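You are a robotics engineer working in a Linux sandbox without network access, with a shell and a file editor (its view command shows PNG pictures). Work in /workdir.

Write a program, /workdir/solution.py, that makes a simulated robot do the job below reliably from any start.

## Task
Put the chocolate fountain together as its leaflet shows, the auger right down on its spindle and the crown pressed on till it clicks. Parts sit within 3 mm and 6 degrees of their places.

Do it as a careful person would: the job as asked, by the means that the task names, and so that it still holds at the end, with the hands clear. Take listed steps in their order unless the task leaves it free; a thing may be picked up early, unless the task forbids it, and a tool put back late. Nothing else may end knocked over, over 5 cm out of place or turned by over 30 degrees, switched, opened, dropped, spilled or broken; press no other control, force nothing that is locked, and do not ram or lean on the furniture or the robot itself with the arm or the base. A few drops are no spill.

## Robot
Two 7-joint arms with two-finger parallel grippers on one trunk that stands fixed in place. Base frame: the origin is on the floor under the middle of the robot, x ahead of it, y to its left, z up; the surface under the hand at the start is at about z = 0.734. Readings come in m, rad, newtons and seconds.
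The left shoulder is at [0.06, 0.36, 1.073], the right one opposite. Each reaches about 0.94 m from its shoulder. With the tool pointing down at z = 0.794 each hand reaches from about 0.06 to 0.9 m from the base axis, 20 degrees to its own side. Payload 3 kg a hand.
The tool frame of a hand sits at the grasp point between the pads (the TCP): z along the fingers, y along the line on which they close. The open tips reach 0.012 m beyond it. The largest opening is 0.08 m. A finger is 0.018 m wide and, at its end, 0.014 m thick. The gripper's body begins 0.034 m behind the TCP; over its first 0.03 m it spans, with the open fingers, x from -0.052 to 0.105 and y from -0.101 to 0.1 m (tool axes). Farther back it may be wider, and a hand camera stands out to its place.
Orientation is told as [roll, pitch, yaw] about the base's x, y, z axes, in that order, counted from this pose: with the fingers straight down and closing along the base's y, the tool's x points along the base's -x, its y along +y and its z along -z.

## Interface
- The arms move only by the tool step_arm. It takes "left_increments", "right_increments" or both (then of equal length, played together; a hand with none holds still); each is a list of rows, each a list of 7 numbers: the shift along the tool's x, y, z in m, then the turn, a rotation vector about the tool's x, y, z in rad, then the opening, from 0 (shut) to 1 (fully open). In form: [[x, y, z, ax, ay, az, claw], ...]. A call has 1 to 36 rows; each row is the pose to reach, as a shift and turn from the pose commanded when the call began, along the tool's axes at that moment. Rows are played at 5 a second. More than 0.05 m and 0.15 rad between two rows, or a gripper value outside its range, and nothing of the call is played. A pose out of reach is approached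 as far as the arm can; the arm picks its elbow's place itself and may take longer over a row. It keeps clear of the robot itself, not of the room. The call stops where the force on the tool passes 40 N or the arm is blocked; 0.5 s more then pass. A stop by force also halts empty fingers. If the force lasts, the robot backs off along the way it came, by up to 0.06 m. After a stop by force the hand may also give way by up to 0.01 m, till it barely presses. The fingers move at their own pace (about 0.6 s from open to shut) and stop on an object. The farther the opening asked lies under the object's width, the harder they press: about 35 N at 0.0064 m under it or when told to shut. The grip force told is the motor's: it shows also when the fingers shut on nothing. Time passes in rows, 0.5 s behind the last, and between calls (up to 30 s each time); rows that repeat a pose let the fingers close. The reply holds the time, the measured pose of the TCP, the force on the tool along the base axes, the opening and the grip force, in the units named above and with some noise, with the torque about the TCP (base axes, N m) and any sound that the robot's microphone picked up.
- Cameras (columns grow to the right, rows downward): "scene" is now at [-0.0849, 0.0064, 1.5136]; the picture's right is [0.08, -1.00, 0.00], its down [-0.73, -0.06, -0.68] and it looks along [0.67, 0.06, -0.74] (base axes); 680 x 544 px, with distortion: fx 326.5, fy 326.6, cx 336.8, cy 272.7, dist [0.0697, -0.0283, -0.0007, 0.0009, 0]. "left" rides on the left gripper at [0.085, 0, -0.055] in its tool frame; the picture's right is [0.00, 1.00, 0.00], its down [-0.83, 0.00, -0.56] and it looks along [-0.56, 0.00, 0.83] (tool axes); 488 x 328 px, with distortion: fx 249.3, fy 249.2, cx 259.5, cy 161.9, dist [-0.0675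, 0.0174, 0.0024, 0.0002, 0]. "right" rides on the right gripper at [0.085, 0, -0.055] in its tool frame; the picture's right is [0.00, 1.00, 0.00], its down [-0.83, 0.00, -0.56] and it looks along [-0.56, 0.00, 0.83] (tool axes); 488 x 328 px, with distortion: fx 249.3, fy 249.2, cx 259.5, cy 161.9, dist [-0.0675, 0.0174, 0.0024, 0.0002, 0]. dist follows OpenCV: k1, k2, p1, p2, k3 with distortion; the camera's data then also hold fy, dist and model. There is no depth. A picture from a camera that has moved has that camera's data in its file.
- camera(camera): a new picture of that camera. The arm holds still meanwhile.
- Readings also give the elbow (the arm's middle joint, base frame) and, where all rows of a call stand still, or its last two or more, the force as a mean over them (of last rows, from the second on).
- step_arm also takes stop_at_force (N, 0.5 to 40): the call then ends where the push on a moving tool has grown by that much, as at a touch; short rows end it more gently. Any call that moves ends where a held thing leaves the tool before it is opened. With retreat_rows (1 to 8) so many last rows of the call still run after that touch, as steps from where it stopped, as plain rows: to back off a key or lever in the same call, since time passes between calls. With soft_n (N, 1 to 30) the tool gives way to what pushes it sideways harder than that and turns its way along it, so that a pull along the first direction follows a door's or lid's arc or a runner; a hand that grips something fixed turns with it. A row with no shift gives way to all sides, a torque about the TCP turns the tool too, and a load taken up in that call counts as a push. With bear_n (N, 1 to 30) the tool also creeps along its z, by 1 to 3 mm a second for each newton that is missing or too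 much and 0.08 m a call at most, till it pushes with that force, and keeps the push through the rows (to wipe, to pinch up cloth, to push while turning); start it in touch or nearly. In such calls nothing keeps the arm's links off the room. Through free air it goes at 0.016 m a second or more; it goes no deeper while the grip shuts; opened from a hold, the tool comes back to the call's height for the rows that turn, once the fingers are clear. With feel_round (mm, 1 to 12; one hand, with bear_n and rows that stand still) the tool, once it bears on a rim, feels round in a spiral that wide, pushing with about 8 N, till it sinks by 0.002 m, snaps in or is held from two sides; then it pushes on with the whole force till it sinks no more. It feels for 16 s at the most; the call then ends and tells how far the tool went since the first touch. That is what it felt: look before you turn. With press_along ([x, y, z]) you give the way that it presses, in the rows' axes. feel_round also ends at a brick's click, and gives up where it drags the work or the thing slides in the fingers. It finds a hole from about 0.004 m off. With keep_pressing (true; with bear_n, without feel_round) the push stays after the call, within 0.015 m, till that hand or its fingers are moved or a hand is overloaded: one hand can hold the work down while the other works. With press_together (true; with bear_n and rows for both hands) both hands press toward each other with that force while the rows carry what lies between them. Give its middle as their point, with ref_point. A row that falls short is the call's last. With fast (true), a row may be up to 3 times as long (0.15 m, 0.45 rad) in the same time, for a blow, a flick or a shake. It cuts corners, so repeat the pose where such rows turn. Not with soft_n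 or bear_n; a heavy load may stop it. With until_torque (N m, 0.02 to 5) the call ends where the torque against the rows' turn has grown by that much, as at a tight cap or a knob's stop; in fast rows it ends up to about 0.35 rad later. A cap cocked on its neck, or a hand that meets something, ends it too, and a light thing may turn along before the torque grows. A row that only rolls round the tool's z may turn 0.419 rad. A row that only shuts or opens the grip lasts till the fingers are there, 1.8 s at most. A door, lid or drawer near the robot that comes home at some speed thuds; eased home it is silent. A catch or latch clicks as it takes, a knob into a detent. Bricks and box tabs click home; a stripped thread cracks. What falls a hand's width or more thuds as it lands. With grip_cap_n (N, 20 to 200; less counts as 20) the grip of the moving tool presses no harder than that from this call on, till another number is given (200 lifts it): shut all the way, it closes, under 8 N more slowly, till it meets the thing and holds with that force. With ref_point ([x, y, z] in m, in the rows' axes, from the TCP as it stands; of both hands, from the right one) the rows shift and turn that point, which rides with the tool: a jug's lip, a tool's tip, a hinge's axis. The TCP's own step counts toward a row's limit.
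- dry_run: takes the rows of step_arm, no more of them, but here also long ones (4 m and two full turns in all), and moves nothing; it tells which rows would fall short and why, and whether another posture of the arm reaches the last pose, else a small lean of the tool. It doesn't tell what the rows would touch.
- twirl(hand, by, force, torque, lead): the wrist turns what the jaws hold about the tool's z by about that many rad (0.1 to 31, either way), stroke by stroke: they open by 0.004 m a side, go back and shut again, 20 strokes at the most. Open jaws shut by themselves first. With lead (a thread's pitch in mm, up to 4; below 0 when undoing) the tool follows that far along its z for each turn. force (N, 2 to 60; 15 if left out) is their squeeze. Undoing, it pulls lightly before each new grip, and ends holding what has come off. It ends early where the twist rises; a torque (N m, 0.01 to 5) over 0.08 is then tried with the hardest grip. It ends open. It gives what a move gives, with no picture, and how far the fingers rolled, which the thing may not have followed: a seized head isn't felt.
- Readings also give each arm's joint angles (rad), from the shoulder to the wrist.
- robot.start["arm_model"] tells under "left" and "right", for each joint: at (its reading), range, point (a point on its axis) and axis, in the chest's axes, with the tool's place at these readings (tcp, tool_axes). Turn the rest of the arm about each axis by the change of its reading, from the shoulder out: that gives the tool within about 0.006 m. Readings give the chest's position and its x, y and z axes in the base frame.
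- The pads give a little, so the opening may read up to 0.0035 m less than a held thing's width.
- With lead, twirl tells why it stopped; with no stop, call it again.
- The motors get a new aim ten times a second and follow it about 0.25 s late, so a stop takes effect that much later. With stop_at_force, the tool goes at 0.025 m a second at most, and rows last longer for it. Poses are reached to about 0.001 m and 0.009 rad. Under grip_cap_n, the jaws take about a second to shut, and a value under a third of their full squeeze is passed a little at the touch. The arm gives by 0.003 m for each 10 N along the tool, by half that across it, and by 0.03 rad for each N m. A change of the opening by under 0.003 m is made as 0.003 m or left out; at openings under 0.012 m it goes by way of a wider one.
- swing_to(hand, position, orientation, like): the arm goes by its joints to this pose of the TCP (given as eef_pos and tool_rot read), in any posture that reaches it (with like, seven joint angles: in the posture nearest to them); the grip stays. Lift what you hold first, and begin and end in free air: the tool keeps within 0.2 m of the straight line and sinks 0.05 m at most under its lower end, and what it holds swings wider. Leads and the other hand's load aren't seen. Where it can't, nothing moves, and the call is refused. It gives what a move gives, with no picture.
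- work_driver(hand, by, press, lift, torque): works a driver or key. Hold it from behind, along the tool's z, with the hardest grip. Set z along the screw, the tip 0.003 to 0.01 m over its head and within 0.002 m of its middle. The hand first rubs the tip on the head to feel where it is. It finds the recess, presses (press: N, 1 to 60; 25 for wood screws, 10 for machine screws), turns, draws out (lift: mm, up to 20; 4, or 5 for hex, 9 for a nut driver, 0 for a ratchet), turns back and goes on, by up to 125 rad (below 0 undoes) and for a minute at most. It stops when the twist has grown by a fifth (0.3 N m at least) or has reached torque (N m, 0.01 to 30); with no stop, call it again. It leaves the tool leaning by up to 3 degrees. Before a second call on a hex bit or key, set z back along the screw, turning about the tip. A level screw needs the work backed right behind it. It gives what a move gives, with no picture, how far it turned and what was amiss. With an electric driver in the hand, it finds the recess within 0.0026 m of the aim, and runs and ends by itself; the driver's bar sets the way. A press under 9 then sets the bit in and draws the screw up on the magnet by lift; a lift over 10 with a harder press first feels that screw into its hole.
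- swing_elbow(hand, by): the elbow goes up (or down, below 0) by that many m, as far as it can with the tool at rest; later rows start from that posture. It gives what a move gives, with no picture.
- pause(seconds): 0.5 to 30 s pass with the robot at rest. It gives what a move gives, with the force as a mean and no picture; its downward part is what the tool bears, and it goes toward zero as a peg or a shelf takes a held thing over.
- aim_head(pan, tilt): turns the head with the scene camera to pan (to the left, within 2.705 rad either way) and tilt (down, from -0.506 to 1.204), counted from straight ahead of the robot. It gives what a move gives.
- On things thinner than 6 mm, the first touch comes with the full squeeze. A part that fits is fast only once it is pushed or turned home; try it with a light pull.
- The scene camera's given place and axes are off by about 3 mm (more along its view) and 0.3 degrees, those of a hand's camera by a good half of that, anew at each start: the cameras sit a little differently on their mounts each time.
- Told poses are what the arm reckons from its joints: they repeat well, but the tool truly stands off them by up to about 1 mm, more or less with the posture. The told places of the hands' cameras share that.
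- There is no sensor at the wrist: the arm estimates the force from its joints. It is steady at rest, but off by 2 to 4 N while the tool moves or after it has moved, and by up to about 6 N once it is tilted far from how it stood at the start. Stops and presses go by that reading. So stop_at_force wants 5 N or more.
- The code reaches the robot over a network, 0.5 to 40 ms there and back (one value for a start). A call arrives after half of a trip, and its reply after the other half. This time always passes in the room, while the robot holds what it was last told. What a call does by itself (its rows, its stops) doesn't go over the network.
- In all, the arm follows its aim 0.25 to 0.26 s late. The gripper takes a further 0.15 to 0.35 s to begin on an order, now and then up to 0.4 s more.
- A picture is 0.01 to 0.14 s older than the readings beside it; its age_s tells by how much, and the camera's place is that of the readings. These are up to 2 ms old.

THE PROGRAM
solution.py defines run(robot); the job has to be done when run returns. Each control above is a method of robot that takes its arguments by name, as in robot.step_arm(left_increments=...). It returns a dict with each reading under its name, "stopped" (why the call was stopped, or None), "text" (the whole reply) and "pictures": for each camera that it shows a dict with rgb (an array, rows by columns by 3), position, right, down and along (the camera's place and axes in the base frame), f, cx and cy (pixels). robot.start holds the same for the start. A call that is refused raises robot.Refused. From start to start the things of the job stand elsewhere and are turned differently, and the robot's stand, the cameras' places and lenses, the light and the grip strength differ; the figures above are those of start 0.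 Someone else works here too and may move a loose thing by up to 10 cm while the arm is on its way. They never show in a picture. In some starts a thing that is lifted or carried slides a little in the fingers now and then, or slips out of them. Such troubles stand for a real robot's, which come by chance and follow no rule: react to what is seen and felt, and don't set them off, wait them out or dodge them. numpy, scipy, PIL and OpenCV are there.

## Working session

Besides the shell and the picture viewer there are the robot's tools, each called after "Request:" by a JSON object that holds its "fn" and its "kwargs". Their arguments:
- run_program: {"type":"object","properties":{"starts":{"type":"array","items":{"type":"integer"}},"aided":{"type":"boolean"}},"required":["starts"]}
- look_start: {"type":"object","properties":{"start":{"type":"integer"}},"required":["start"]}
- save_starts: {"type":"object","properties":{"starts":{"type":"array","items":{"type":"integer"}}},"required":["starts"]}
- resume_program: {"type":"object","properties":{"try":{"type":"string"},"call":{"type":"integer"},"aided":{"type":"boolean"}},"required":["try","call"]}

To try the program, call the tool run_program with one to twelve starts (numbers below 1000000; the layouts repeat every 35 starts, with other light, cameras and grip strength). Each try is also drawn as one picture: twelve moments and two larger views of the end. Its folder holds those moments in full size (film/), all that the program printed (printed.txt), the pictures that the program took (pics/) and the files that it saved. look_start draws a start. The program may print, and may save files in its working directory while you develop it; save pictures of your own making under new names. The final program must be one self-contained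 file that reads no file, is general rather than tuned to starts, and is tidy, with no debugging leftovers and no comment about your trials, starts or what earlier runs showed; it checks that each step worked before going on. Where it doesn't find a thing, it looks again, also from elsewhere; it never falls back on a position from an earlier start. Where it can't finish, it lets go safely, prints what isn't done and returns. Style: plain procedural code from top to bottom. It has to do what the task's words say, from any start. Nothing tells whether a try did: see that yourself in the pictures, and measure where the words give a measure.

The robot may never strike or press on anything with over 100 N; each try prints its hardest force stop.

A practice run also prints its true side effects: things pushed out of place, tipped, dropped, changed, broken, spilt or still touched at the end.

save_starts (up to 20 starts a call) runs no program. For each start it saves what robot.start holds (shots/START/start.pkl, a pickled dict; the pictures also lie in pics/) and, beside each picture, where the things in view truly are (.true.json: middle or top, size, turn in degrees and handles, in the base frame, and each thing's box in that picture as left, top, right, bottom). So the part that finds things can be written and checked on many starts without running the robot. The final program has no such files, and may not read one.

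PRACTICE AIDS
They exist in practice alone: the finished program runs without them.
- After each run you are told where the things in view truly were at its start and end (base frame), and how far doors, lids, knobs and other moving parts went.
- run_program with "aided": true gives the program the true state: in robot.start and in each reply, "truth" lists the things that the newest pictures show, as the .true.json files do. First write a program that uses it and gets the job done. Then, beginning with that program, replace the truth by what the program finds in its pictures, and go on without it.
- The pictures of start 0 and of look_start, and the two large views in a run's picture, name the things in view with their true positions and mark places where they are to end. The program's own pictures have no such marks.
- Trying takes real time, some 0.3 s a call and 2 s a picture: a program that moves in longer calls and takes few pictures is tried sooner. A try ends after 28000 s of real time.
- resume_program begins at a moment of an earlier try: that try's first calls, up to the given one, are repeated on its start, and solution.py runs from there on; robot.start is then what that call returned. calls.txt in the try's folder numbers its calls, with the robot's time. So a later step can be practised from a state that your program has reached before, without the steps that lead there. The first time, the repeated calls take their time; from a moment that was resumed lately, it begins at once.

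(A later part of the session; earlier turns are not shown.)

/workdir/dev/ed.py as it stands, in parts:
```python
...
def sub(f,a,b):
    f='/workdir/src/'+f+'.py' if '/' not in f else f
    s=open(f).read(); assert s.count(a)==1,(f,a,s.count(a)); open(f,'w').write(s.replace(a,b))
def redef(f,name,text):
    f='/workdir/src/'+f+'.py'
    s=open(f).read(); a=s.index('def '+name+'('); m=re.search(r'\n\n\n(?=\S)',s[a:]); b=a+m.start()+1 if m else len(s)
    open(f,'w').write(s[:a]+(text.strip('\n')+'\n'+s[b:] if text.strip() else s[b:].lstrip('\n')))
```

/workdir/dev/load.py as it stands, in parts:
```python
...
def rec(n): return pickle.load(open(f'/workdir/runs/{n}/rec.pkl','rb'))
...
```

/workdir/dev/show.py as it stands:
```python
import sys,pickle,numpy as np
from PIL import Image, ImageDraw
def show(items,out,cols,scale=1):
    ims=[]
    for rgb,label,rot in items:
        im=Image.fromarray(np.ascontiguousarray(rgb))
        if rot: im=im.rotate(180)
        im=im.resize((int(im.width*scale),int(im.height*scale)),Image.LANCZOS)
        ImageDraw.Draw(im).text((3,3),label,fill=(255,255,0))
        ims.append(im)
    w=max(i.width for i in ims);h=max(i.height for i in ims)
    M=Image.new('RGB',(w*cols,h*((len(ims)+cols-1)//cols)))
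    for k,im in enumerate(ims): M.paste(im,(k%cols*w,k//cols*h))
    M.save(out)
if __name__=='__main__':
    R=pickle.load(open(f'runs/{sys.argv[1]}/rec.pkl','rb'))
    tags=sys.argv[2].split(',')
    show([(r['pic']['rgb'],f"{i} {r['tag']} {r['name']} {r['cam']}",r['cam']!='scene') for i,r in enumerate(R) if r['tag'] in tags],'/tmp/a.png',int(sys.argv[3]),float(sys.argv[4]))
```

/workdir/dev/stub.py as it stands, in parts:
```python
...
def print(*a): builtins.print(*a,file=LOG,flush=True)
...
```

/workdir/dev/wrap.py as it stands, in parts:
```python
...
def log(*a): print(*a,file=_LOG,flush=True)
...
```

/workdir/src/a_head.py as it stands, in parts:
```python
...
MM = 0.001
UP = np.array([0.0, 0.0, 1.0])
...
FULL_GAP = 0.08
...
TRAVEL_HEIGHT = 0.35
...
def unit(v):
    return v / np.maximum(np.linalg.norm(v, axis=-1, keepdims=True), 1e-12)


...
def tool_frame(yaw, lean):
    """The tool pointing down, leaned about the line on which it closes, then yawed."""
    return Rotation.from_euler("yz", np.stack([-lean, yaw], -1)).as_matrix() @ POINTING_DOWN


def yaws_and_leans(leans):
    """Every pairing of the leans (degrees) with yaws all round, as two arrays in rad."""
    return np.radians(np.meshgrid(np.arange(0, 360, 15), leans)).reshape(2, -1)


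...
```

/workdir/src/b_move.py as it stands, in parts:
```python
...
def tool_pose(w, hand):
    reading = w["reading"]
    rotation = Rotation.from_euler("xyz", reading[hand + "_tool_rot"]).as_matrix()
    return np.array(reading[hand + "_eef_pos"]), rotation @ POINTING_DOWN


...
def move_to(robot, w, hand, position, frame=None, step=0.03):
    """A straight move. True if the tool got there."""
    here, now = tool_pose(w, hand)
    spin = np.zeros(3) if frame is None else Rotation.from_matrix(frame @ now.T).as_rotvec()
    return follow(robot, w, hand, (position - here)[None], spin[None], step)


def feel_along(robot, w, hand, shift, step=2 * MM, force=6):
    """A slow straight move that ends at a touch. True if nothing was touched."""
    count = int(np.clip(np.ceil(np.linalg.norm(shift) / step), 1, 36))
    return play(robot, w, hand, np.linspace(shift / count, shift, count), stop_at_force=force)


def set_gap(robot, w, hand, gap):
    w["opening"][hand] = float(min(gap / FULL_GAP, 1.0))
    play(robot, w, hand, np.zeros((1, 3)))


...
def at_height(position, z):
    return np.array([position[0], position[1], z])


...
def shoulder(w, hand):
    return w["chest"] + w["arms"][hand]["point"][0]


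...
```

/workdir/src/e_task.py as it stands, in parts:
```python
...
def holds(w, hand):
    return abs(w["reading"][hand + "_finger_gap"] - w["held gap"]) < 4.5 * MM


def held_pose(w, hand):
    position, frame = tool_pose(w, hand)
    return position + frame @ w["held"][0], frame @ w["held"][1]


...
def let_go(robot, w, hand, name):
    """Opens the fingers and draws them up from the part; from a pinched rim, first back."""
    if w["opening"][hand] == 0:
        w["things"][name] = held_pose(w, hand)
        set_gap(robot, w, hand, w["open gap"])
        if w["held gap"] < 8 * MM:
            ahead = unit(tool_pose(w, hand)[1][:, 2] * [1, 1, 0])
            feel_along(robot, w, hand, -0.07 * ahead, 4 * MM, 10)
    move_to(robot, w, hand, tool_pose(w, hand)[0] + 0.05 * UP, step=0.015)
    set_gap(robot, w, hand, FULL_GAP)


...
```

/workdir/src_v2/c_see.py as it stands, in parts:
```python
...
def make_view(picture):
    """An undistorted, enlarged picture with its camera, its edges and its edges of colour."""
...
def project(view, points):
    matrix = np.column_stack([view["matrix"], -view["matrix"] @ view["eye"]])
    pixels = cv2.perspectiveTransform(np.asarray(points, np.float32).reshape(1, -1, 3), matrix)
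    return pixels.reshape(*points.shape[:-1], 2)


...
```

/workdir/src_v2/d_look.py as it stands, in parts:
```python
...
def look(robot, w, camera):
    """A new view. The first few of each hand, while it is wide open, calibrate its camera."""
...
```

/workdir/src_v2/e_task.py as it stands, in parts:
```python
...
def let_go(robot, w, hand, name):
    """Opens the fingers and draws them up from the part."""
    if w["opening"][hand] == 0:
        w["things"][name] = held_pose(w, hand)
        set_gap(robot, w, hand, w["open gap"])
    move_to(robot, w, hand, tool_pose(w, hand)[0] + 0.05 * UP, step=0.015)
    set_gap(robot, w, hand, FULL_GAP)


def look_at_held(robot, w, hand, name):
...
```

```bash
cd /workdir && sed -n 105,225p src/b_move.py
```

```text
    joints = solve_arm(w, hand, PARK[hand][None], POINTING_DOWN[None])[0][0]
    return rise(robot, w, hand) and swing(robot, w, hand, PARK[hand], POINTING_DOWN, joints)


# ---------------------------------------------------------------- choosing how to take a part

def arm_frames(w, hand, joints):
    """Points and axes of the joints, and the tool's pose, for many postures at once."""
    model = w["arms"][hand]
    rotation = np.tile(np.eye(3), (len(joints), 1, 1))
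    offset = np.tile(w["chest"], (len(joints), 1))
    points, axes = [], []
    for j in range(7):
        points.append(rotation @ model["point"][j] + offset)
        axes.append(unit(rotation @ model["axis"][j]))
        swivel = turn(axes[j] * (joints[:, j:j + 1] - model["at"][j]))
        rotation = swivel @ rotation
        offset = np.einsum("nij,nj->ni", swivel, offset - points[j]) + points[j]
    return (np.stack(points, 1), np.stack(axes, 1), rotation @ model["tcp"] + offset,
            rotation @ np.transpose(model["tool_axes"]))


def shoulder(w, hand):
    return w["chest"] + w["arms"][hand]["point"][0]


def first_guess(w, hand, positions, frames):
    """The rest posture, with shoulder and wrist turned toward each pose."""
    model = w["arms"][hand]
    joints = np.tile(REST_JOINTS, (len(positions), 1))
    outward = positions - shoulder(w, hand)
    joints[:, 0] = np.arctan2(outward[:, 1], outward[:, 0]) * np.sign(model["axis"][0][2])
    _, axes, _, now = arm_frames(w, hand, joints)
    gap = np.swapaxes(now, 1, 2) @ frames
    twist = np.arctan2(gap[:, 1, 0] - gap[:, 0, 1], gap[:, 0, 0] + gap[:, 1, 1])
    middle = np.mean(model["range"][6])
    twist = twist * np.sign(axes[0, 6] @ now[0, :, 2])
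    joints[:, 6] = (twist - middle + np.pi) % (2 * np.pi) - np.pi + middle
    return joints


def solve_arm(w, hand, positions, frames, joints=None, rounds=40):
    """Elbow-up postures for many tool poses, and how awkward each is (inf: out of reach)."""
    low, high = np.transpose(w["arms"][hand]["range"])
    low = np.where(np.arange(7) == 3, 0.5, low)
    if joints is None:
        joints = first_guess(w, hand, positions, frames)
    for k in range(rounds):
        points, axes, tcp, now = arm_frames(w, hand, joints)
        spin = Rotation.from_matrix(frames @ np.swapaxes(now, 1, 2)).as_rotvec()
        error = np.hstack([positions - tcp, 0.3 * spin])
        rates = np.concatenate([np.cross(axes, tcp[:, None] - points), 0.3 * axes], 2)
        inverse = rates @ np.linalg.inv(np.swapaxes(rates, 1, 2) @ rates + 2e-4 * np.eye(6))
        relax = -joints * [0, 0, 0.3, 0, 0.05, 0, 0] * (k < rounds - 4)
        rest = error - np.einsum("nji,nj->ni", rates, relax)
        step = relax + np.einsum("nji,ni->nj", inverse, rest)
        step /= np.maximum(1, np.abs(step).max(1, keepdims=True) / 0.25)
        joints = np.clip(joints + step, low, high)
    room = np.minimum(joints - low, high - joints)
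    awkward = (np.maximum(0, 0.4 - room) ** 2).sum(1) * 8 + 0.3 * (joints[:, [2, 4]] ** 2).sum(1)
    to_other_hand = np.linalg.norm((points[:, 4] - PARK[other_hand(hand)])[:, :2], axis=1)
    awkward += 40 * np.maximum(0, 0.28 - to_other_hand)
    reached = (np.linalg.norm(error, axis=1) < 2 * MM) & (room.min(1) > 0.06)
    return joints, np.where(reached, awkward, np.inf)


def hand_points(gap, spacing):
    """Points on the hand's surface in the tool frame."""
    points = []
    outlines = [([(x0, z0), (x1, z0), (x1, z1), (x0, z1)], half)
                for x0, x1, half, z0, z1 in HAND_BOXES]
    for corners, half in outlines + [(CAMERA_CORNERS, 14)]:
        for y in np.linspace(-half, half, 2 * int(half / 30) + 3):
            points += [(x, y, z) for x, z in along_polygon(corners, spacing)]
    for out, z in ((0, 13), (14, 13), (14, -5), (26, -22)):
        points += [(x, side * (gap / MM / 2 + out), z) for x in (-9, 9) for side in (-1, 1)]
    return np.array(points) * MM


def lowest_reach(w, frames):
    """How low the tool can go, so turned, before the hand comes too close to the table."""
    return w["table"] + 4 * MM - (frames[..., 2, :] @ hand_points(0, 20).T).min(-1)


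def distance_to(name, pose, points):
    """How far the points are from a thing (below 0: inside it)."""
    foot, axis = pose
    height = (points - foot) @ axis
    radius = np.linalg.norm(points - foot - height[..., None] * axis, axis=-1)
    nearest = np.inf
    for size, bottom, top in np.array(BULK[name]) * MM:
        beside, beyond = radius - size, np.maximum(bottom - height, height - top)
        outside = np.hypot(np.maximum(beside, 0), np.maximum(beyond, 0))
        nearest = np.minimum(nearest, outside + np.minimum(np.maximum(beside, beyond), 0))
    if name == "base":
        over_floor = height - BOWL_FLOOR[1]
        over_wall = 0.65 * over_floor - 0.76 * (radius - BOWL_FLOOR[0])
        nearest = np.maximum(nearest, np.minimum(over_floor, over_wall))
    return nearest


def distance_to_leaflet(w, points):
    """How far the points are from the leaflet, and from the wall that it stands before."""
    if w["leaflet"] is None:
        return np.full(points.shape[:-1], np.inf)
    foot, back = w["leaflet"]
    relative = points - at_height(foot, w["table"])
    depth, height = relative @ back, relative[..., 2]
    card = np.max([height * np.sin(CARD_LEAN) - depth * np.cos(CARD_LEAN),
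                   np.abs(relative @ np.cross(back, UP)) - CARD_WIDTH / 2,
                   height - CARD_SLOPE * np.cos(CARD_LEAN)], 0)
    return np.minimum(card, CARD_DEPTH - depth)


def crowding(w, hand, joints, gap, ignore):
    """A cost for how close hand and forearm come to things (inf: they would touch)."""
    points, axes, tcp, frames = arm_frames(w, hand, joints)
    wrist, hinge = points[:, 4], axes[:, 5]
    forearm = axes[:, 4] * np.sign(np.sum(axes[:, 4] * (points[:, 3] - wrist), 1))[:, None]
    balls = [tcp - back * frames[:, :, 2] for back in (0.14, 0.18, 0.22)]
    balls += [wrist + along * forearm + side * hinge for along, side in
```

```bash
cd /workdir && cat src/d_look.py; cat dev/mk.sh dev/res.py dev/peek.py dev/x6.py
```

```text
# ---------------------------------------------------------------- looking for things

def look(robot, w, camera):
    """A new view. The first few of each hand, while it is wide open, calibrate its camera."""
    view = make_view(robot.camera(camera=camera)["pictures"][camera])
    if camera in HANDS:
        gap = w["reading"][camera + "_finger_gap"]
        view["tool"] = tool_pose(w, camera)
        if gap > FULL_GAP - 0.3 * MM and len(w["pad views"][camera]) < 3:
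            w["pad views"][camera].append(in_tool_frame(view))
            w["mount"][camera] = mount_error(w["pad views"][camera])
        view["eye"] = view["eye"] + view["tool"][1] @ w["mount"][camera]
        mask_fingers(view, gap)
    return view


def make_room_for(robot, w, hand):
    return park(robot, w, other_hand(hand)) and rise(robot, w, hand)


def look_down_at(robot, w, target, distance, earlier):
    """A hand's view of a place from above, from elsewhere than the earlier ones; in a list."""
    yaws, leans = np.meshgrid(np.radians(np.arange(0, 360, 20)), np.radians([-20, -10, 0, 10, 20]))
    frames = tool_frame(yaws.ravel(), leans.ravel())
    sight = frames @ CLEAR_SIGHT
    places = target - distance * sight - frames @ CAMERA_PLACE
    places[:, 2] = np.maximum(places[:, 2], w["table"] + TRAVEL_HEIGHT)
    cost = 4 * sight[:, 2]
    for view in earlier:
        apart = np.linalg.norm(places + frames @ CAMERA_PLACE - view["eye"], axis=1)
        cost = cost + 10 * np.maximum(0, 0.2 - apart)
    choices = []
    for hand in HANDS:
        joints, awkward = solve_arm(w, hand, places, frames)
        effort = 0.1 * np.abs(joints - w["reading"][hand + "_joint angles"]).sum(1)
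        total = cost + awkward + effort + crowding(w, hand, joints, FULL_GAP, [])
        choices.append((total.min(), hand, total.argmin(), joints[total.argmin()]))
    total, hand, best, joints = min(choices)
    if np.isfinite(total) and make_room_for(robot, w, hand):
        if swing(robot, w, hand, places[best], frames[best], joints):
            return [look(robot, w, hand)]
    return []


def anchored(w, view):
    """The view, shifted so that it has the base where the other views have it."""
    base = w["things"]["base"]
    seen, match = fit([view], "base", base, w["things"], (8, 8, 0), least=0.4)
    return dict(view, eye=view["eye"] + (base[0] - seen[0]) * (match > SEEN_FAR))


def find_base(robot, w):
    """Looks for the base with the head, turning it aside if need be. Gives the view."""
    pan, tilt = w["reading"]["head pan, tilt"]
    for aside in (0, 0.3, -0.3, 0.7, -0.7):
        if aside:
            note(w, robot.aim_head(pan=pan + aside, tilt=tilt))
        view = look(robot, w, "scene")
        pose, match = search(w, [view], "base", [UP], WORK_AREA, 0.45, 4 * MM)
        if match > SEEN_FAR:
            w["things"]["base"] = pose
            return view
    return None


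def goes_on(name):
    return "base" if name == "column" else "column"


def fit_on_tower(w, views, name):
    """The best match for the part anywhere between its seat and the rim that it may catch on."""
    foot, seat = w["things"][goes_on(name)][0], FITS[name]["seat"]
    heights = np.arange(seat, min(FITS[name]["entry"], seat + 45) + 4, 6)
    return best_of(fit(views, name, (at_height(foot, w["table"] + height * MM), UP), w["things"],
                       (2, 2, 4), count=96) for height in heights)


def find(w, views, name, middle, radius):
    """Matches for a part, best first: standing, in its stand, on the tower, or fallen somewhere.

    It has to match better among the tower's many rims, and in one of the many fallen poses.
    """
    found = [search(w, views, name, [UP], middle, radius)]
    if name == "auger":
        stand, match = search(w, views, "stand", [UP], middle, radius)
        if match > SEEN_CLOSE:
            w["things"]["stand"] = stand
        foot = w["things"].get("stand", stand)[0] + STAND_FLOOR * UP
        found.append(fit(views, name, (foot, UP), w["things"], (3, 3, 0), least=0.6))
    if name == ORDER[len(w["done"])]:
        pose, match = fit_on_tower(w, views, name)
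        found.append((pose, match - 0.08))
    if best_of(found)[1] < SEEN_SURELY:
        pose, match = search(w, views, name, all_axes(FALLEN_TILTS[name], 6), middle, radius)
        found.append((pose, match - 0.03))
    if best_of(found)[1] < SEEN_SURELY:
        pose, match = search(w, views, name, all_axes(range(0, 181, 15), 15), middle, radius,
                             4 * MM, fountain_heights(w))
        found.append((pose, match - 0.06))
    return sorted(found, key=lambda pose_and_match: -pose_and_match[1])


def look_again(robot, w, target, distance, views):
    """The views so far and one more of the place."""
    return views + [stress_cream(w, anchored(w, view))
                    for view in look_down_at(robot, w, target, distance, views)]


def follow_base(w, views):
    """Notes where the base stands, with all that is on it, in case it has been moved."""
    before = w["things"]["base"][0]
    pose, match = search(dict(w, things={}), views, "base", [UP], before, 0.12)
    if match > SEEN_CLOSE and np.linalg.norm(pose[0] - before) > 4 * MM:
        for name in ["base"] + w["done"]:
            w["things"][name] = (w["things"][name][0] + pose[0] - before, UP)


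def locate(robot, w, name):
    """Looks for a part where it was last, then round the base, and checks what it finds with a
    closer view from elsewhere. True if the part was found."""
    base = w["things"]["base"][0]
    last = at_height(w["things"].pop(name, (base, UP))[0], w["table"])
    side = np.cross(UP, w["leaflet"][1])
    checked = [(None, SEEN_AGAIN)]
    for middle in [last] + [base + aside * side for aside in (0.2, -0.2, 0, 0.42, -0.42)]:
        views = look_again(robot, w, middle, 0.45, look_again(robot, w, middle, 0.45, []))
        if not views:
            continue
        follow_base(w, views)
        for pose, match in find(w, views, name, middle, 0.3)[:2]:
            if match > SEEN_FAINTLY and best_of(checked)[1] < SEEN_FAR:
                place = pose[0] + half_height(name) * pose[1]
                closer = look_again(robot, w, place, 0.35, views)
                pose, match = find(w, closer, name, place, 0.03)[0]
                alone = fit(closer[-1:], name, pose, w["things"], (3, 3, 0), least=0.25)[1]
                checked.append((pose, min(match, alone)))
        if best_of(checked)[1] > SEEN_FAR:
            break
    if best_of(checked)[0]:
        w["things"][name] = best_of(checked)[0]
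    return name in w["things"]


def survey(robot, w):
    """Finds the base, the table's height, the leaflet and the parts. False without a base."""
    for hand in HANDS:
        park(robot, w, hand)
    scene = find_base(robot, w)
    if scene is None:
        return False
    base = w["things"]["base"]
    w["leaflet"] = find_leaflet(w, scene)
    views = [scene]
    for aside in (0.19, 0, -0.19):
        views += look_down_at(robot, w, base[0] + aside * np.cross(UP, w["leaflet"][1]), 0.5, views)
    base = best_of(search(dict(w, table=table), views[-3:], "base", [UP], base[0], 0.03, 2 * MM)
                   for table in TABLE_GUESS + np.arange(-24, 25, 4) * MM)[0]
    base = w["things"]["base"] = fit(views[-3:], "base", base, {}, (2, 2, 5))[0]
    w["table"] = base[0][2]
    views = [anchored(w, view) for view in views]
    w["leaflet"] = find_leaflet(w, views[0])
    for name in ("large tier", "small tier", "column", "stand", "crown"):
        pose, match = search(w, views, name, [UP], base[0], 0.42)
        if match > SEEN_FAR:
            w["things"][name] = pose
            if name == "stand":
                w["things"]["auger"] = (pose[0] + STAND_FLOOR * UP, UP)
    w["table spots"] = find_table_spots(w, views)
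    for name in ORDER:
        if name not in w["things"]:
            locate(robot, w, name)
    return True
#!/bin/sh
cd /workdir && cat src/*.py dev/wrap.py dev/trace.py "$@" > solution.py && python3 -m py_compile solution.py && wc -l solution.py
# resumes with the parts before PART already on
_locate=locate; _assemble=assemble
def bring_within_reach(*a): pass
def locate(robot,w,name): return False if _tb.extract_stack()[-2].name=='survey' else _locate(robot,w,name)
def assemble(robot,w,name):
    PART=_T.setdefault('PART',next((n for n in ORDER if n in _T and _T[n]['tilt']>20),None))
    if ORDER.index(name)>ORDER.index(PART): return False
    if ORDER.index(name)<ORDER.index(PART): w['things'][name]=(seat_of(w,name),UP); return True
    if name==PART: w['things'].pop(name,None); _T['part']=name
    return _assemble(robot,w,name)
def find_base(robot,w):
    v=look(robot,w,'scene'); t=_T['base']; w['things']['base']=(at_height(t['centre'],t['foot_top_z'][0]),UP); return v
_set_gap=set_gap
def set_gap(robot,w,hand,gap):
    rel=_tb.extract_stack()[-2].name=='let_go' and w['opening'][hand]==0 and w['held gap']<.012
    if rel: look(robot,w,hand); look(robot,w,'scene'); log('!REL',tool_pose(w,hand)[0]/MM,w['table']/MM,_err(_T['part'],held_pose(w,hand)),w['reading'][hand+'_finger_gap'])
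    _set_gap(robot,w,hand,gap)
    if rel: look(robot,w,hand); look(robot,w,'scene'); log('!OPEN',_T[_T['part']]['centre'],_T[_T['part']]['tilt'])
ATTEMPTS=1
from load import *
I=[]
for d in sorted(sum((glob.glob(f'runs/{p}*') for p in sys.argv[1:]),[])):
    L=open(d+'/log.txt').read(); L=L[L.index('PLAN set_aside'):].split('\n')
    print('\n'.join([' '.join(l.split())[:120] for l in L if l.strip().startswith(('PLAN set','!','STOP','take','carry'))][:9]))
    R=rec(d[5:]); K=[k for k,r in enumerate(R) if r['tag']=='set_gap'][:4]
    for k in K:
        im=R[k]['pic']['rgb'].copy()
        if R[k]['cam']=='scene':
            v=make_view(R[k]['pic']); c=project(v,tool_pose(R[k],R[k-1]['cam'])[0][None])[0]; im=cv2.resize(cv2.getRectSubPix(np.uint8(np.clip(v['rgb'],0,255)),(244,164),tuple(map(float,c))),(488,328))
        I.append((cv2.resize(im,(390,262)),str(k),0))
show(I,'/tmp/a.png',4)
```

```bash
cd /workdir && cat dev/trace.py dev/wrap.py; cat > dev/peek.py <<'EOF'
def _pk(robot,w,hand,tag):
    look(robot,w,hand); look(robot,w,'scene'); t=_T[_T['part']]
    log('!'+tag,'tcp',(tool_pose(w,hand)[0]-w['table']*UP)/MM,'c',(np.array(t['centre'])-w['table']*UP)/MM,t['tilt'],w['reading'][hand+'_finger_gap'])
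_let_go=let_go
def let_go(robot,w,hand,name):
    if w['opening'][hand]==0 and w['held gap']<.012:
        w["things"][name] = held_pose(w, hand)
        log('!frame',tool_pose(w,hand)[1].T.round(2).tolist(), 'axis', held_pose(w,hand)[1])
        _pk(robot,w,hand,'REL')
        set_gap(robot,w,hand,w['open gap']); _pk(robot,w,hand,'OPEN')
        ahead = unit(tool_pose(w, hand)[1][:, 2] * [1, 1, 0])
        for k in range(3):
            feel_along(robot, w, hand, -0.025 * ahead, 4 * MM, 10); _pk(robot,w,hand,'BACK')
        move_to(robot, w, hand, tool_pose(w, hand)[0] + 0.05 * UP, step=0.015); _pk(robot,w,hand,'UP')
        set_gap(robot, w, hand, FULL_GAP)
    else: _let_go(robot,w,hand,name)
ATTEMPTS=1
EOF
sh dev/mk.sh dev/res.py dev/peek.py
```

```text
def _caller(): return [f.name for f in _tb.extract_stack() if f.name not in('wrapped','<lambda>','_caller','_ff','_pf','<genexpr>','best_of','<listcomp>')][-1]
def _ff(r,views,name,pose,others,shift,*a,**k):
    c=_caller()
    if c in('search','anchored','fit_on_tower') or c=='fit_fallen' and len(views)>1: return
    return f"    fit {c} {name} {shift} m {r[1]:.2f} d {(r[0][0]-pose[0])/MM} "+_err('column' if 'neck' in name else name,r[0])
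_trace('fit',_ff)
_trace('search',lambda r,w,v,n,rests,*a,**k:f"    search {n} x{len(rests)} m {r[1]:.2f} "+_err(n,r[0]))
_trace('fit_on_tower',lambda r,w,v,n:f"    on_tower {n} m {r[1]:.2f} h {(r[0][0][2]-w['table'])/MM:.1f} "+_err(n,r[0]))
def _pf(r,w,n):
    _T['part']=n
    if r and _caller()=='bring_within_reach' or _caller().startswith('plan_'): return
    return f"PLAN {_caller()} {n} "+(f"{r['hand']} grip {r['hold'][0][0]} lean {np.degrees(r['hold'][2]):.0f} cost {r['cost']:.1f} {r['joints']}" if r else 'NONE')+f" t {w['reading']['time']}"
_trace('plan_fitting',_pf); _trace('plan_standing_up',_pf); _trace('plan_laying_free',_pf)
for _n in('reach_for','take','put_on','locate','set_aside','assemble','shift_free','clear_the_way'): _trace(_n,lambda r,robot,w,n,*a,_n=_n:f"  {'' if r and _n not in('locate','set_aside','shift_free','clear_the_way') else '!'}{_n} {n} {r}"+(f" gap {w['reading'][a[0]['hand']+'_finger_gap']} table err {(w['table']-_T['base']['foot_top_z'][0])/MM if 'base' in _T else 0:.1f}" if _n=='take' else ''))
for _n in('carry','line_up','slide_on','seen_on'): _trace(_n,lambda r,robot,w,h,n,*a,_n=_n:f"  {'' if r else '!'}{_n} {n} {r} h {held_height(w,h):.1f} F {w['reading'][h+'_force']} gap {w['reading'][h+'_finger_gap']}")
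_trace('turn_till_it_drops',lambda r,robot,w,h:f"  turned h {held_height(w,h):.1f}")
_trace('swing',lambda r,*a:None if r else '  !swing '+_caller())
_trace('press_crown',lambda r,robot,w:f"  {'' if r else '!'}press {r} t {w['reading']['time']}")
def _ft(r,w,v,n,mid,rad):
    t=_T.get(n); r=r[0]
    if t: return f"!  find {n} m {r[1]:.2f} "+_err(n,r[0])+f" r {np.linalg.norm(np.subtract(t['centre'],_T['base']['centre'])[:2])/MM:.0f} z {(t['centre'][2]-w['table'])/MM:.0f}"
_trace('find',_ft)
_trace('is_at',lambda r,w,h,p,F:None if r or w['reading']['stopped'] else f"  !short {(tool_pose(w,h)[0]-p)/MM} {np.linalg.norm(tool_pose(w,h)[1]-F):.2f} {np.array(w['reading'][h+'_joint angles'])}")


# ---- development only
import pickle, sys as _sys, traceback as _tb, zlib
TN={'base':'fountain base','stand':'auger stand','column':'fountain column','auger':'fountain auger','large tier':'large fountain tier','small tier':'small fountain tier','crown':'fountain crown','leaflet':'fountain leaflet'}
np.set_printoptions(precision=1,suppress=True,linewidth=200)
_LOG=open('log.txt','w'); _REC=[]; _T={}
def log(*a): print(*a,file=_LOG,flush=True)
class Spy:
    def __init__(s,robot):
        s.r=robot; s.start=robot.start; s.Refused=robot.Refused; s.reading=robot.start; s.upd(robot.start)
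    def upd(s,r):
        T={t['name']:t for t in r.get('truth',[])}
        _T.update({n:T[t] for n,t in TN.items() if t in T}); s.fresh=[n for n in TN if TN[n] in T]
    def __getattr__(s,k):
        def call(**kw):
            st=[f for f in _tb.extract_stack()[:-1] if f.name not in('run','wrapped','<listcomp>','play','follow','look')]
            try: r=getattr(s.r,k)(**kw)
            except s.Refused as e: log('    REFUSED',k,st[-1].name,str(e)[:200]); raise
            if k=='camera':
                s.upd(r); c=kw['camera']; _T['fresh']=s.fresh
                _REC.append(dict(tag=st[-1].name,name=_T.get('part'),cam=c,pic=r['pictures'][c],reading={a:b for a,b in s.reading.items() if a not in('pictures','truth','arm_model','text')},T=dict(_T),fresh=s.fresh))
                log(f'   pic {len(_REC)-1} {c} {st[-1].name}')
            elif 'time' in r:
                s.reading=r
                if r['stopped'] or r.get('heard'): log('    STOP',st[-2].name,st[-1].name,str(r['stopped'])[:60],r.get('heard',''),r['left_force'],r['right_force'])
            return r
        return call
def _trace(n,fmt):
    f=globals()[n]
    def wrapped(*a,**k):
        r=f(*a,**k); o=fmt(r,*a,**k)
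        if o: log(o)
        return r
    globals()[n]=wrapped
def _err(name,pose):
    t=_T.get(name); c=pose[0]+pose[1]*BULK[name][-1][2]*MM/2; tilt=np.degrees(np.arccos(np.clip(pose[1][2],-1,1)))
    return f"tilt {tilt:.1f} "+(f"err {(c-t['centre'])/MM} true tilt {t['tilt']}{'' if name in _T['fresh'] else ' (stale)'}" if t else f"at {c/MM}")
_run=run
def run(robot):
    try: _run(Spy(robot))
    except Exception: log(_tb.format_exc()); raise
    finally: pickle.dump(_REC,open('rec.pkl','wb'))
1686 solution.py
```

Request:
{"fn": "resume_program", "kwargs": {"try": "024_start5", "call": 78, "aided": true}}

```text
start 5: the program ran to its end; ended at 229 s after 59 calls; force stops 0; side effects: none; picture: runs/033_start5/film.png
truly, at the start (base frame, m): fountain base middle [0.705, 0.084, 0.787], turned 63.0 degrees; fountain column middle [0.588, 0.203, 0.808], turned -147.0 degrees; fountain auger middle [0.479, 0.126, 0.831], turned -131.0 degrees; large fountain tier middle [0.911, 0.332, 0.757], turned -19.0 degrees; small fountain tier middle [0.622, -0.075, 0.755], turned 67.0 degrees; fountain crown middle [0.496, -0.037, 0.749], turned -178.0 degrees; auger stand middle [0.479, 0.126, 0.761], turned -131.0 degrees
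truly, at the end (base frame, m): 
Not done: these parts are not on the fountain: large tier, small tier, crown
```

```bash
cd /workdir && cat > dev/x6.py <<'EOF'
from load import *
I=[]
for d in sorted(sum((glob.glob(f'runs/{p}*') for p in sys.argv[1:]),[])):
    L=open(d+'/log.txt').read(); L=L[L.index('PLAN set_aside'):].split('\n')
    print('\n'.join([' '.join(l.split())[:160] for l in L if l.strip().startswith(('PLAN set','!','STOP','take','carry'))][:16]))
    R=rec(d[5:]); K=[k for k,r in enumerate(R) if r['tag']=='_pk']
    for k in K:
        im=R[k]['pic']['rgb'].copy()
        if R[k]['cam']=='scene':
            v=make_view(R[k]['pic']); c=project(v,tool_pose(R[k],R[k-1]['cam'])[0][None])[0]; im=cv2.resize(cv2.getRectSubPix(np.uint8(np.clip(v['rgb'],0,255)),(244,164),tuple(map(float,c))),(488,328))
        I.append((cv2.resize(im,(390,262)),str(k),0))
show(I,'/tmp/a.png',4)
EOF
python3 dev/x6.py 033
```

```text
PLAN set_aside large tier left grip 0 lean -140 cost 1.6 [ 0.1 0.6 -0. 1.5 -0. 0.4 0.1] t 165.8
take large tier True gap 0.0055 table err 1.5
carry large tier True h 74.2 F [-0.8, 1.8, -0.7] gap 0.0012
!frame [[0.7, -0.4, 0.59], [-0.67, -0.08, 0.74], [-0.25, -0.91, -0.32]] axis [-0.2 -0.8 0.6]
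!REL tcp [660.1 296.1 79.1] c [700. 244. 60.5] 57 0.0012
!OPEN tcp [659.7 296.2 77.7] c [707. 261. 50.5] 39 0.0312
!BACK tcp [666.5 320.7 78.1] c [706. 279. 50.5] 38 0.0312
!BACK tcp [672.5 344.7 77.8] c [705. 300. 49.5] 38 0.0312
!BACK tcp [679.2 369. 78. ] c [706. 323. 49.5] 38 0.0312
!UP tcp [679.5 368.5 127.7] c [634. 299. 18.5] 178 0.0308
!set_aside large tier True
! find large tier m 0.40 tilt 180.0 err [ 1.6 -0.1 0.5] true tilt 178 (stale) r 226 z 19
! find large tier m 0.38 tilt 180.0 err [ 1.2 -0.4 0.5] true tilt 178 (stale) r 226 z 19
!locate large tier True
!assemble large tier False
```

View /tmp/a.png

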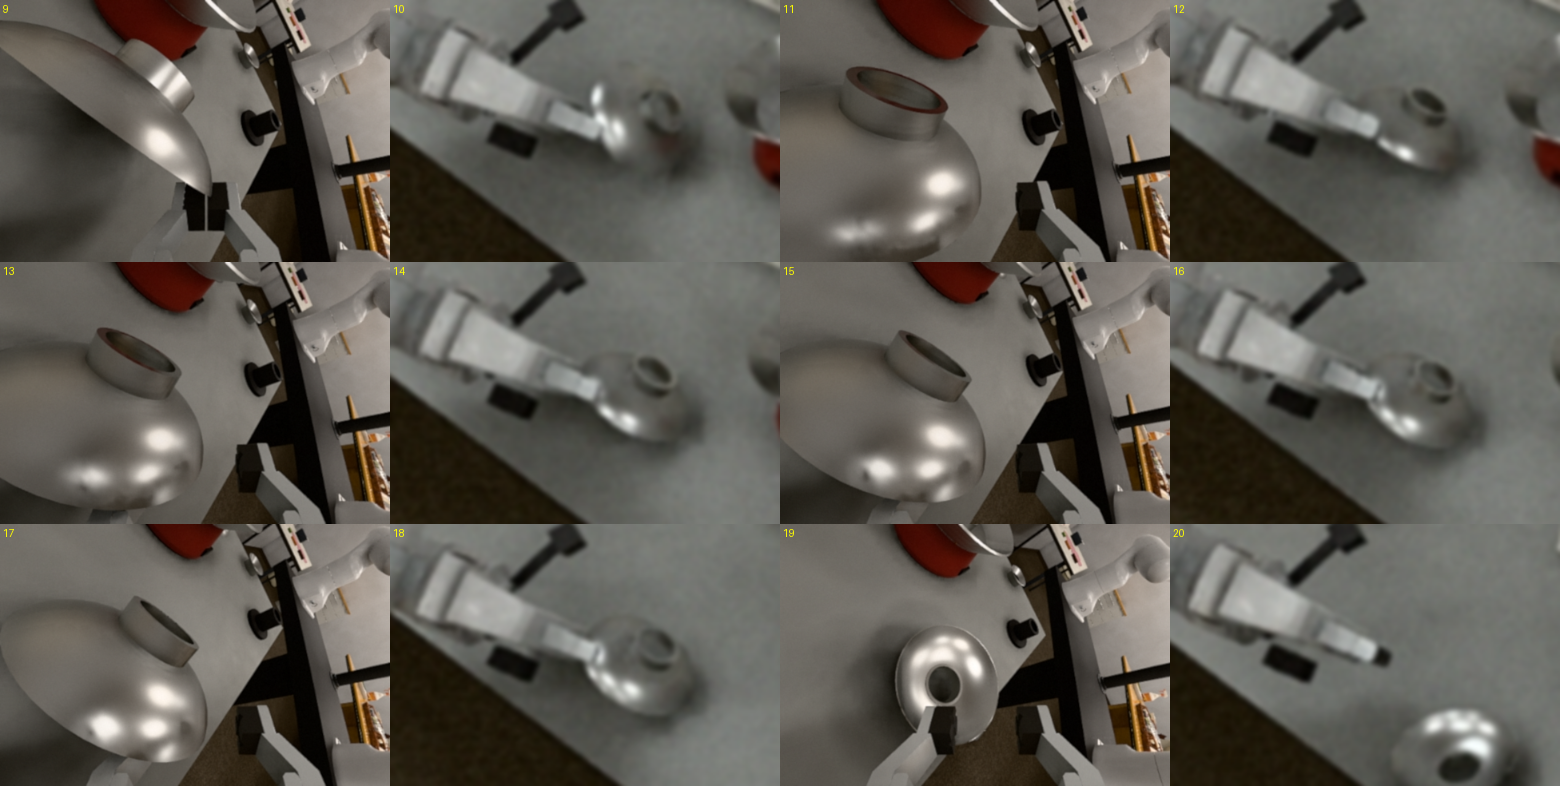

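```bash
cd /workdir && cat > dev/peek.py <<'EOF'
def _pk(robot,w,hand,tag):
    look(robot,w,hand); look(robot,w,'scene'); t=_T[_T['part']]
    log('!'+tag,'tcp',(tool_pose(w,hand)[0]-w['table']*UP)/MM,'c',(np.array(t['centre'])-w['table']*UP)/MM,t['tilt'],w['reading'][hand+'_finger_gap'])
_let_go=let_go
def let_go(robot,w,hand,name):
    if w['opening'][hand]==0 and w['held gap']<.012:
        w["things"][name] = held_pose(w, hand)
        log('!frame',tool_pose(w,hand)[1].T.round(2).tolist(), 'axis', held_pose(w,hand)[1])
        _pk(robot,w,hand,'REL')
        set_gap(robot,w,hand,w['open gap']); _pk(robot,w,hand,'OPEN')
        here, now = tool_pose(w, hand)
        frames = tool_frame(*yaws_and_leans((-45, 35)))
        frame = frames[np.linalg.norm(frames - now, axis=(1, 2)).argmin()]
        move_to(robot, w, hand, here, frame); _pk(robot,w,hand,'LEVEL')
        ahead = unit(frame[:, 2] * [1, 1, 0])
        for k in range(2):
            feel_along(robot, w, hand, -0.035 * ahead, 4 * MM, 10); _pk(robot,w,hand,'BACK')
        move_to(robot, w, hand, tool_pose(w, hand)[0] + 0.05 * UP, step=0.015); _pk(robot,w,hand,'UP')
        set_gap(robot, w, hand, FULL_GAP)
    else: _let_go(robot,w,hand,name)
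ATTEMPTS=1
EOF
sh dev/mk.sh dev/res.py dev/peek.py
```

```text
1690 solution.py
```

Request:
{"fn": "resume_program", "kwargs": {"try": "024_start5", "call": 78, "aided": true}}

```text
start 5: the program ran to its end; ended at 221 s after 61 calls; force stops 0; side effects: none; picture: runs/034_start5/film.png
truly, at the start (base frame, m): fountain base middle [0.705, 0.084, 0.787], turned 63.0 degrees; fountain column middle [0.588, 0.203, 0.808], turned -147.0 degrees; fountain auger middle [0.479, 0.126, 0.831], turned -131.0 degrees; large fountain tier middle [0.911, 0.332, 0.757], turned -19.0 degrees; small fountain tier middle [0.622, -0.075, 0.755], turned 67.0 degrees; fountain crown middle [0.496, -0.037, 0.749], turned -178.0 degrees; auger stand middle [0.479, 0.126, 0.761], turned -131.0 degrees
truly, at the end (base frame, m): fountain base middle [0.705, 0.084, 0.787], turned 63.0 degrees; fountain column middle [0.705, 0.084, 0.874], turned -147.0 degrees; fountain auger middle [0.705, 0.084, 0.889], turned -129.0 degrees; large fountain tier middle [0.703, 0.253, 0.757], turned -26.0 degrees; small fountain tier middle [0.622, -0.075, 0.755], turned 67.0 degrees; fountain crown middle [0.496, -0.037, 0.749], turned -178.0 degrees
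Not done: these parts are not on the fountain: large tier, small tier, crown
```

```bash
cd /workdir && python3 dev/x6.py 034
```

```text
PLAN set_aside large tier left grip 0 lean -140 cost 1.6 [ 0.1 0.5 -0.1 1.5 -0.4 0.5 0.7] t 160.1
take large tier True gap 0.0055 table err 1.2
carry large tier True h 74.0 F [-1.4, 1.5, 0.5] gap 0.002
!frame [[0.57, -0.57, 0.59], [-0.67, 0.1, 0.74], [-0.48, -0.82, -0.32]] axis [-0.4 -0.7 0.6]
!REL tcp [659.3 303.2 79.1] c [683. 240. 59.8] 55 0.002
!OPEN tcp [659. 303.2 78.2] c [703. 248. 50.8] 39 0.0308
!LEVEL tcp [658.7 303.2 78.3] c [705. 241. 53.8] 44 0.0308
!BACK tcp [658.8 337.7 78.8] c [703. 253. 17.8] 0 0.0308
!BACK tcp [658.9 372.9 78.8] c [703. 253. 17.8] 0 0.0308
!UP tcp [658.7 373. 128.5] c [703. 253. 17.8] 0 0.0308
!set_aside large tier True
! find large tier m 0.62 tilt 0.0 err [0.7 0.7 1.2] true tilt 0 r 169 z 18
! find large tier m 0.62 tilt 0.0 err [0.8 0.7 1.2] true tilt 0 r 169 z 18
!locate large tier True
!assemble large tier False
```

View /tmp/a.png

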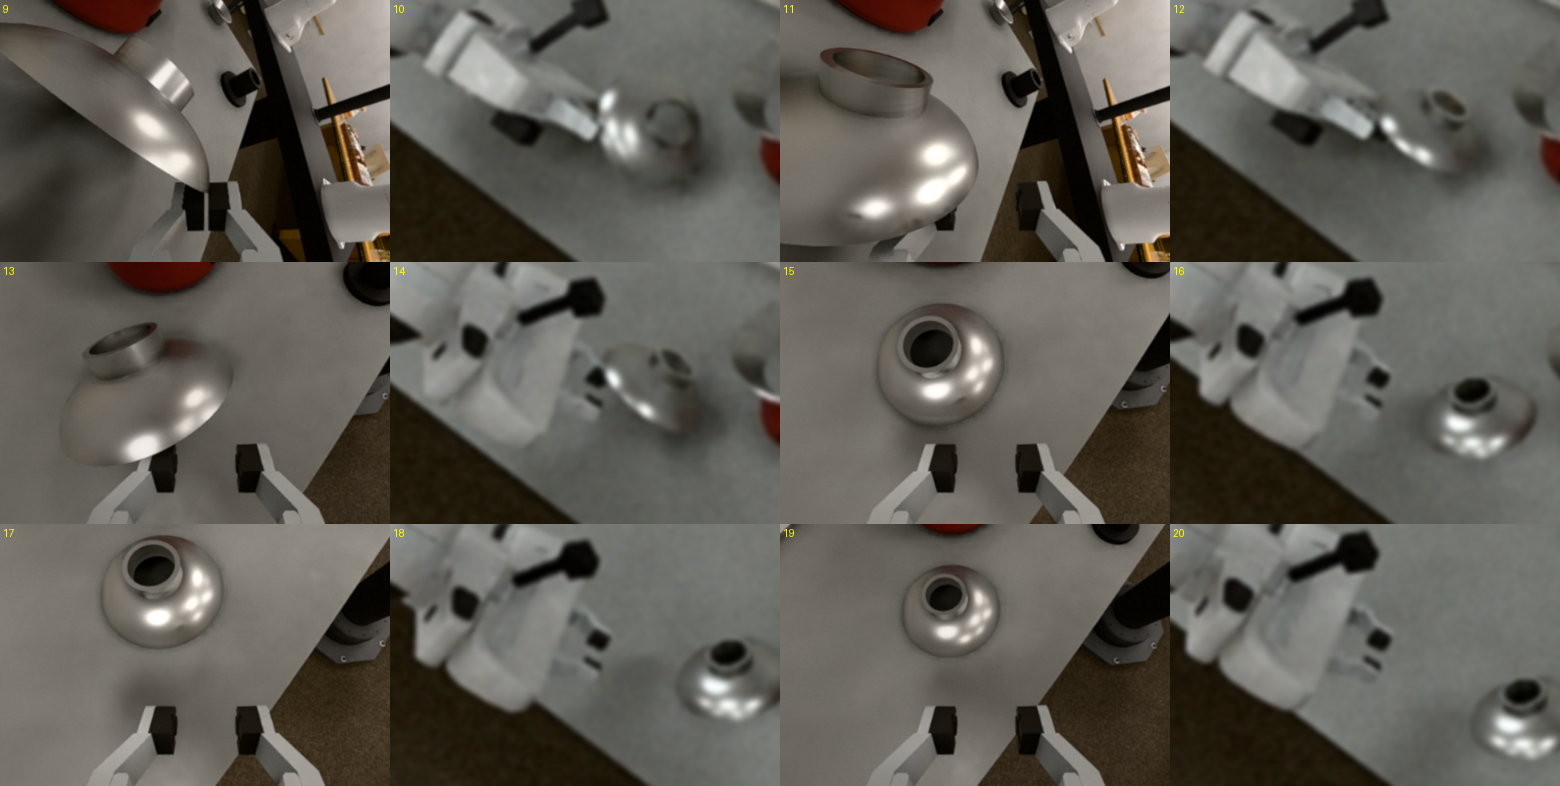

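```bash
cd /workdir && cat dev/ed.py && cat > /tmp/e.py <<'EOF'
import sys; sys.path.insert(0,'dev')
from ed import *
f='src/e_task.py'
sub(f,'''    """Opens the fingers and draws them up from the part; from a pinched rim, first back."""
    if w["opening"][hand] == 0:
        w["things"][name] = held_pose(w, hand)
        set_gap(robot, w, hand, w["open gap"])
        if w["held gap"] < 8 * MM:
            ahead = unit(tool_pose(w, hand)[1][:, 2] * [1, 1, 0])
            feel_along(robot, w, hand, -0.07 * ahead, 4 * MM, 10)
''','''    """Opens the fingers and draws them up from the part."""
    if w["opening"][hand] == 0:
        by_its_rim = holds(w, hand) and w["reading"][hand + "_finger_gap"] < 4 * MM
        w["things"][name] = held_pose(w, hand)
        set_gap(robot, w, hand, w["open gap"])
        if by_its_rim:
            unhook(robot, w, hand)
''')
sub(f,'''def let_go(robot''','''def unhook(robot, w, hand):
    """Levels the jaws and draws them back, so that a rim that hangs behind a pad slides off."""
    here, now = tool_pose(w, hand)
    frames = tool_frame(*yaws_and_leans((-45, 35)))
    frame = frames[np.linalg.norm(frames - now, axis=(1, 2)).argmin()]
    if move_to(robot, w, hand, here, frame):
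        feel_along(robot, w, hand, -0.05 * unit(frame[:, 2] * [1, 1, 0]), 4 * MM, 10)


def let_go(robot''')
EOF
python3 /tmp/e.py; echo "ATTEMPTS=4" > dev/peek.py; sh dev/mk.sh dev/res.py dev/peek.py
```

```text
import re
def sub(f,a,b):
    f='/workdir/src/'+f+'.py' if '/' not in f else f
    s=open(f).read(); assert s.count(a)==1,(f,a,s.count(a)); open(f,'w').write(s.replace(a,b))
def redef(f,name,text):
    f='/workdir/src/'+f+'.py'
    s=open(f).read(); a=s.index('def '+name+'('); m=re.search(r'\n\n\n(?=\S)',s[a:]); b=a+m.start()+1 if m else len(s)
    open(f,'w').write(s[:a]+(text.strip('\n')+'\n'+s[b:] if text.strip() else s[b:].lstrip('\n')))
1679 solution.py
```

Request:
{"fn": "resume_program", "kwargs": {"try": "024_start9", "call": 85, "aided": true}}

```text
start 9: the program ran to its end; ended at 260 s after 71 calls; force stops 0; side effects: none; picture: runs/035_start9/film.png
truly, at the start (base frame, m): fountain base middle [0.738, 0.092, 0.789], turned 99.0 degrees; fountain column middle [0.567, 0.291, 0.81], turned 177.0 degrees; fountain auger middle [0.57, -0.001, 0.833], turned -56.0 degrees; large fountain tier middle [0.725, 0.332, 0.759], turned -154.0 degrees; small fountain tier middle [0.794, -0.101, 0.757], turned -67.0 degrees; fountain crown middle [0.684, -0.13, 0.751], turned -109.0 degrees; auger stand middle [0.57, -0.001, 0.762], turned -56.0 degrees
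truly, at the end (base frame, m): fountain base middle [0.738, 0.092, 0.789], turned 99.0 degrees; fountain column middle [0.739, 0.091, 0.876], turned 163.0 degrees; fountain auger middle [0.738, 0.091, 0.891], turned -76.0 degrees; large fountain tier middle [0.739, 0.091, 0.858], turned 116.0 degrees; small fountain tier middle [0.794, -0.101, 0.757], turned -67.0 degrees; fountain crown middle [0.684, -0.13, 0.751], turned -109.0 degrees
Not done: these parts are not on the fountain: small tier, crown
```

Request:
{"fn": "resume_program", "kwargs": {"try": "024_start1", "call": 101, "aided": true}}

```text
start 1: the program ran to its end; ended at 297 s after 72 calls; force stops 0; side effects: none; picture: runs/036_start1/film.png
truly, at the start (base frame, m): fountain base middle [0.663, 0.092, 0.769], turned -109.0 degrees; fountain column middle [0.597, 0.257, 0.79], turned -123.0 degrees; fountain auger middle [0.585, -0.064, 0.813], turned -117.0 degrees; large fountain tier middle [0.799, 0.329, 0.739], turned -174.0 degrees; small fountain tier middle [0.71, -0.101, 0.737], turned -3.0 degrees; fountain crown middle [0.487, -0.131, 0.731], turned 169.0 degrees; auger stand middle [0.585, -0.064, 0.743], turned -117.0 degrees
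truly, at the end (base frame, m): fountain base middle [0.663, 0.092, 0.769], turned -109.0 degrees; fountain column middle [0.662, 0.093, 0.856], turned -137.0 degrees; fountain auger middle [0.663, 0.093, 0.871], turned -102.0 degrees; large fountain tier middle [0.663, 0.093, 0.838], turned 141.0 degrees; small fountain tier middle [0.662, 0.093, 0.885], turned -135.0 degrees; fountain crown middle [0.487, -0.131, 0.731], turned 169.0 degrees
Not done: these parts are not on the fountain: crown
```

```bash
cd /workdir && python3 dev/x6.py 035 036 2>&1 | head -40
```

```text
PLAN set_aside large tier left grip 0 lean 125 cost 1.4 [-0.1 0.6 0.1 1.3 0.7 1.8 0.9] t 166.9
take large tier True gap 0.0062 table err -2.5
carry large tier True h 75.7 F [-1.5, 0.2, -2.0] gap 0.0013
!set_aside large tier True
! find large tier m 0.53 tilt 0.0 err [ 2.4 0.4 -2.5] true tilt 0 r 318 z 22
! find large tier m 0.53 tilt 0.0 err [ 2.3 1.9 -2.5] true tilt 0 r 318 z 22
!locate large tier True
take large tier True gap 0.0458 table err -0.7
carry large tier True h 255.5 F [-0.8, 2.8, -2.1] gap 0.0458
STOP lower_to feel_along stopped in row 4 (left hand): the force on the tool changed [0.1, 0.5, -0.8] [0.0, -1.1, 0.1]
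PLAN set_aside small tier left grip 0 lean 125 cost 1.1 [ 0.8 0.8 -0.1 1.1 -1. 0.9 -1.6] t 199.7
take small tier True gap 0.0068 table err 1.8
!short [-1.2 1. -9.1] 0.02 [-0.4 1.2 0.6 1.1 0.2 1.7 -3.1]
!carry small tier False h 63.6 F [-5.9, 1.1, -0.9] gap 0.0022
!set_aside small tier True
!short [ -0.2 0.9 -34.6] 0.00 [-0.1 1.1 0.4 0.5 -0.1 2.2 -2.7]
!short [ -2. 0. -26.9] 0.00 [-0.1 1.1 0.4 0.5 -0.1 2.2 -2.7]
! find small tier m 0.65 tilt 0.0 err [-3. -0.2 1.8] true tilt 0 r 204 z 15
! find small tier m 0.59 tilt 0.0 err [-2.6 -0.2 1.8] true tilt 0 r 204 z 15
!locate small tier True
take small tier True gap 0.0393 table err 0.3
carry small tier True h 254.6 F [-4.6, -0.4, -1.1] gap 0.0393
Traceback (most recent call last):
  File "/workdir/dev/x6.py", line 12, in <module>
    show(I,'/tmp/a.png',4)
    ~~~~^^^^^^^^^^^^^^^^^^
  File "/workdir/dev/show.py", line 11, in show
    w=max(i.width for i in ims);h=max(i.height for i in ims)
ValueError: max() iterable argument is empty
```

```bash
cd /workdir && cat > /tmp/e.py <<'EOF'
import sys; sys.path.insert(0,'dev')
from ed import *
redef('b_move','rise','''
def rise(robot, w, hand):
    """Lifts the hand over all things, drawing it in if the arm is too short. True if it is up."""
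    height = w["table"] + TRAVEL_HEIGHT
    for inward in (0, 0.1):
        here = tool_pose(w, hand)[0]
        if here[2] < height - 0.01:
            move_to(robot, w, hand, at_height(here + inward * (shoulder(w, hand) - here), height))
            if w["reading"]["stopped"]:
                break
    return tool_pose(w, hand)[0][2] > height - 0.03
''')
EOF
python3 /tmp/e.py; sh dev/mk.sh; cat dev/an.py
```

```text
1670 solution.py
import sys,glob,re
# prints only the unusual lines of each log
for f in sorted(glob.glob(f'runs/{sys.argv[1]}*/log.txt'),key=lambda f:int(re.search(r'start(\d+)',f)[1])):
    out=[]; small=None
    for l in open(f):
        l=l.strip(); m=re.search(r' m (-?[\d.]+)',l); m=float(m[1]) if m else None
        e=re.search(r'err \[([^\]]*)\]',l); e=max(abs(float(x)) for x in e[1].split()) if e and 'stale' not in l else 0
        keep=l.startswith('!') or 'REFUSED' in l or 'NONE' in l or 'Error' in l or 'thud' in l
        if l.startswith('STOP'): keep|=not(l.startswith('STOP lower_to feel_along stopped') and 'force' in l or 'snap' in l)
        if l.startswith('fit look_at_held'):
            if '(1.5' in l: small=m; keep|=e>2.5
            else: keep|=m>small+.04 and max(abs(float(x)) for x in re.search(r'd \[([^\]]*)\]',l)[1].split())>2
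        elif l.startswith('fit'): keep|=(m<.3 or e>2.5) and 'survey' not in l
        elif l.startswith('search'): keep|=not out and ((m>.26 and e>6 and 'base' not in l) or (m<.28 and 0<e<6))
        if l.startswith(('!take','!put_on','!reach_for')) and out and not out[-1].startswith('!locate'): keep=False
        if keep: out.append(re.sub(r' +',' ',re.sub(r'(\.\d)\d(?=[ \]]+[-\d\]t ])',r'\1',l) if 0 else l).replace('stopped in row','row').replace('true tilt','tt').replace('tilt 0.0 ','')[:125])
    if out: print(f[5:-8]); print('\n'.join('  '+l for l in out[:int(sys.argv[2]) if len(sys.argv)>2 else 12]))
```

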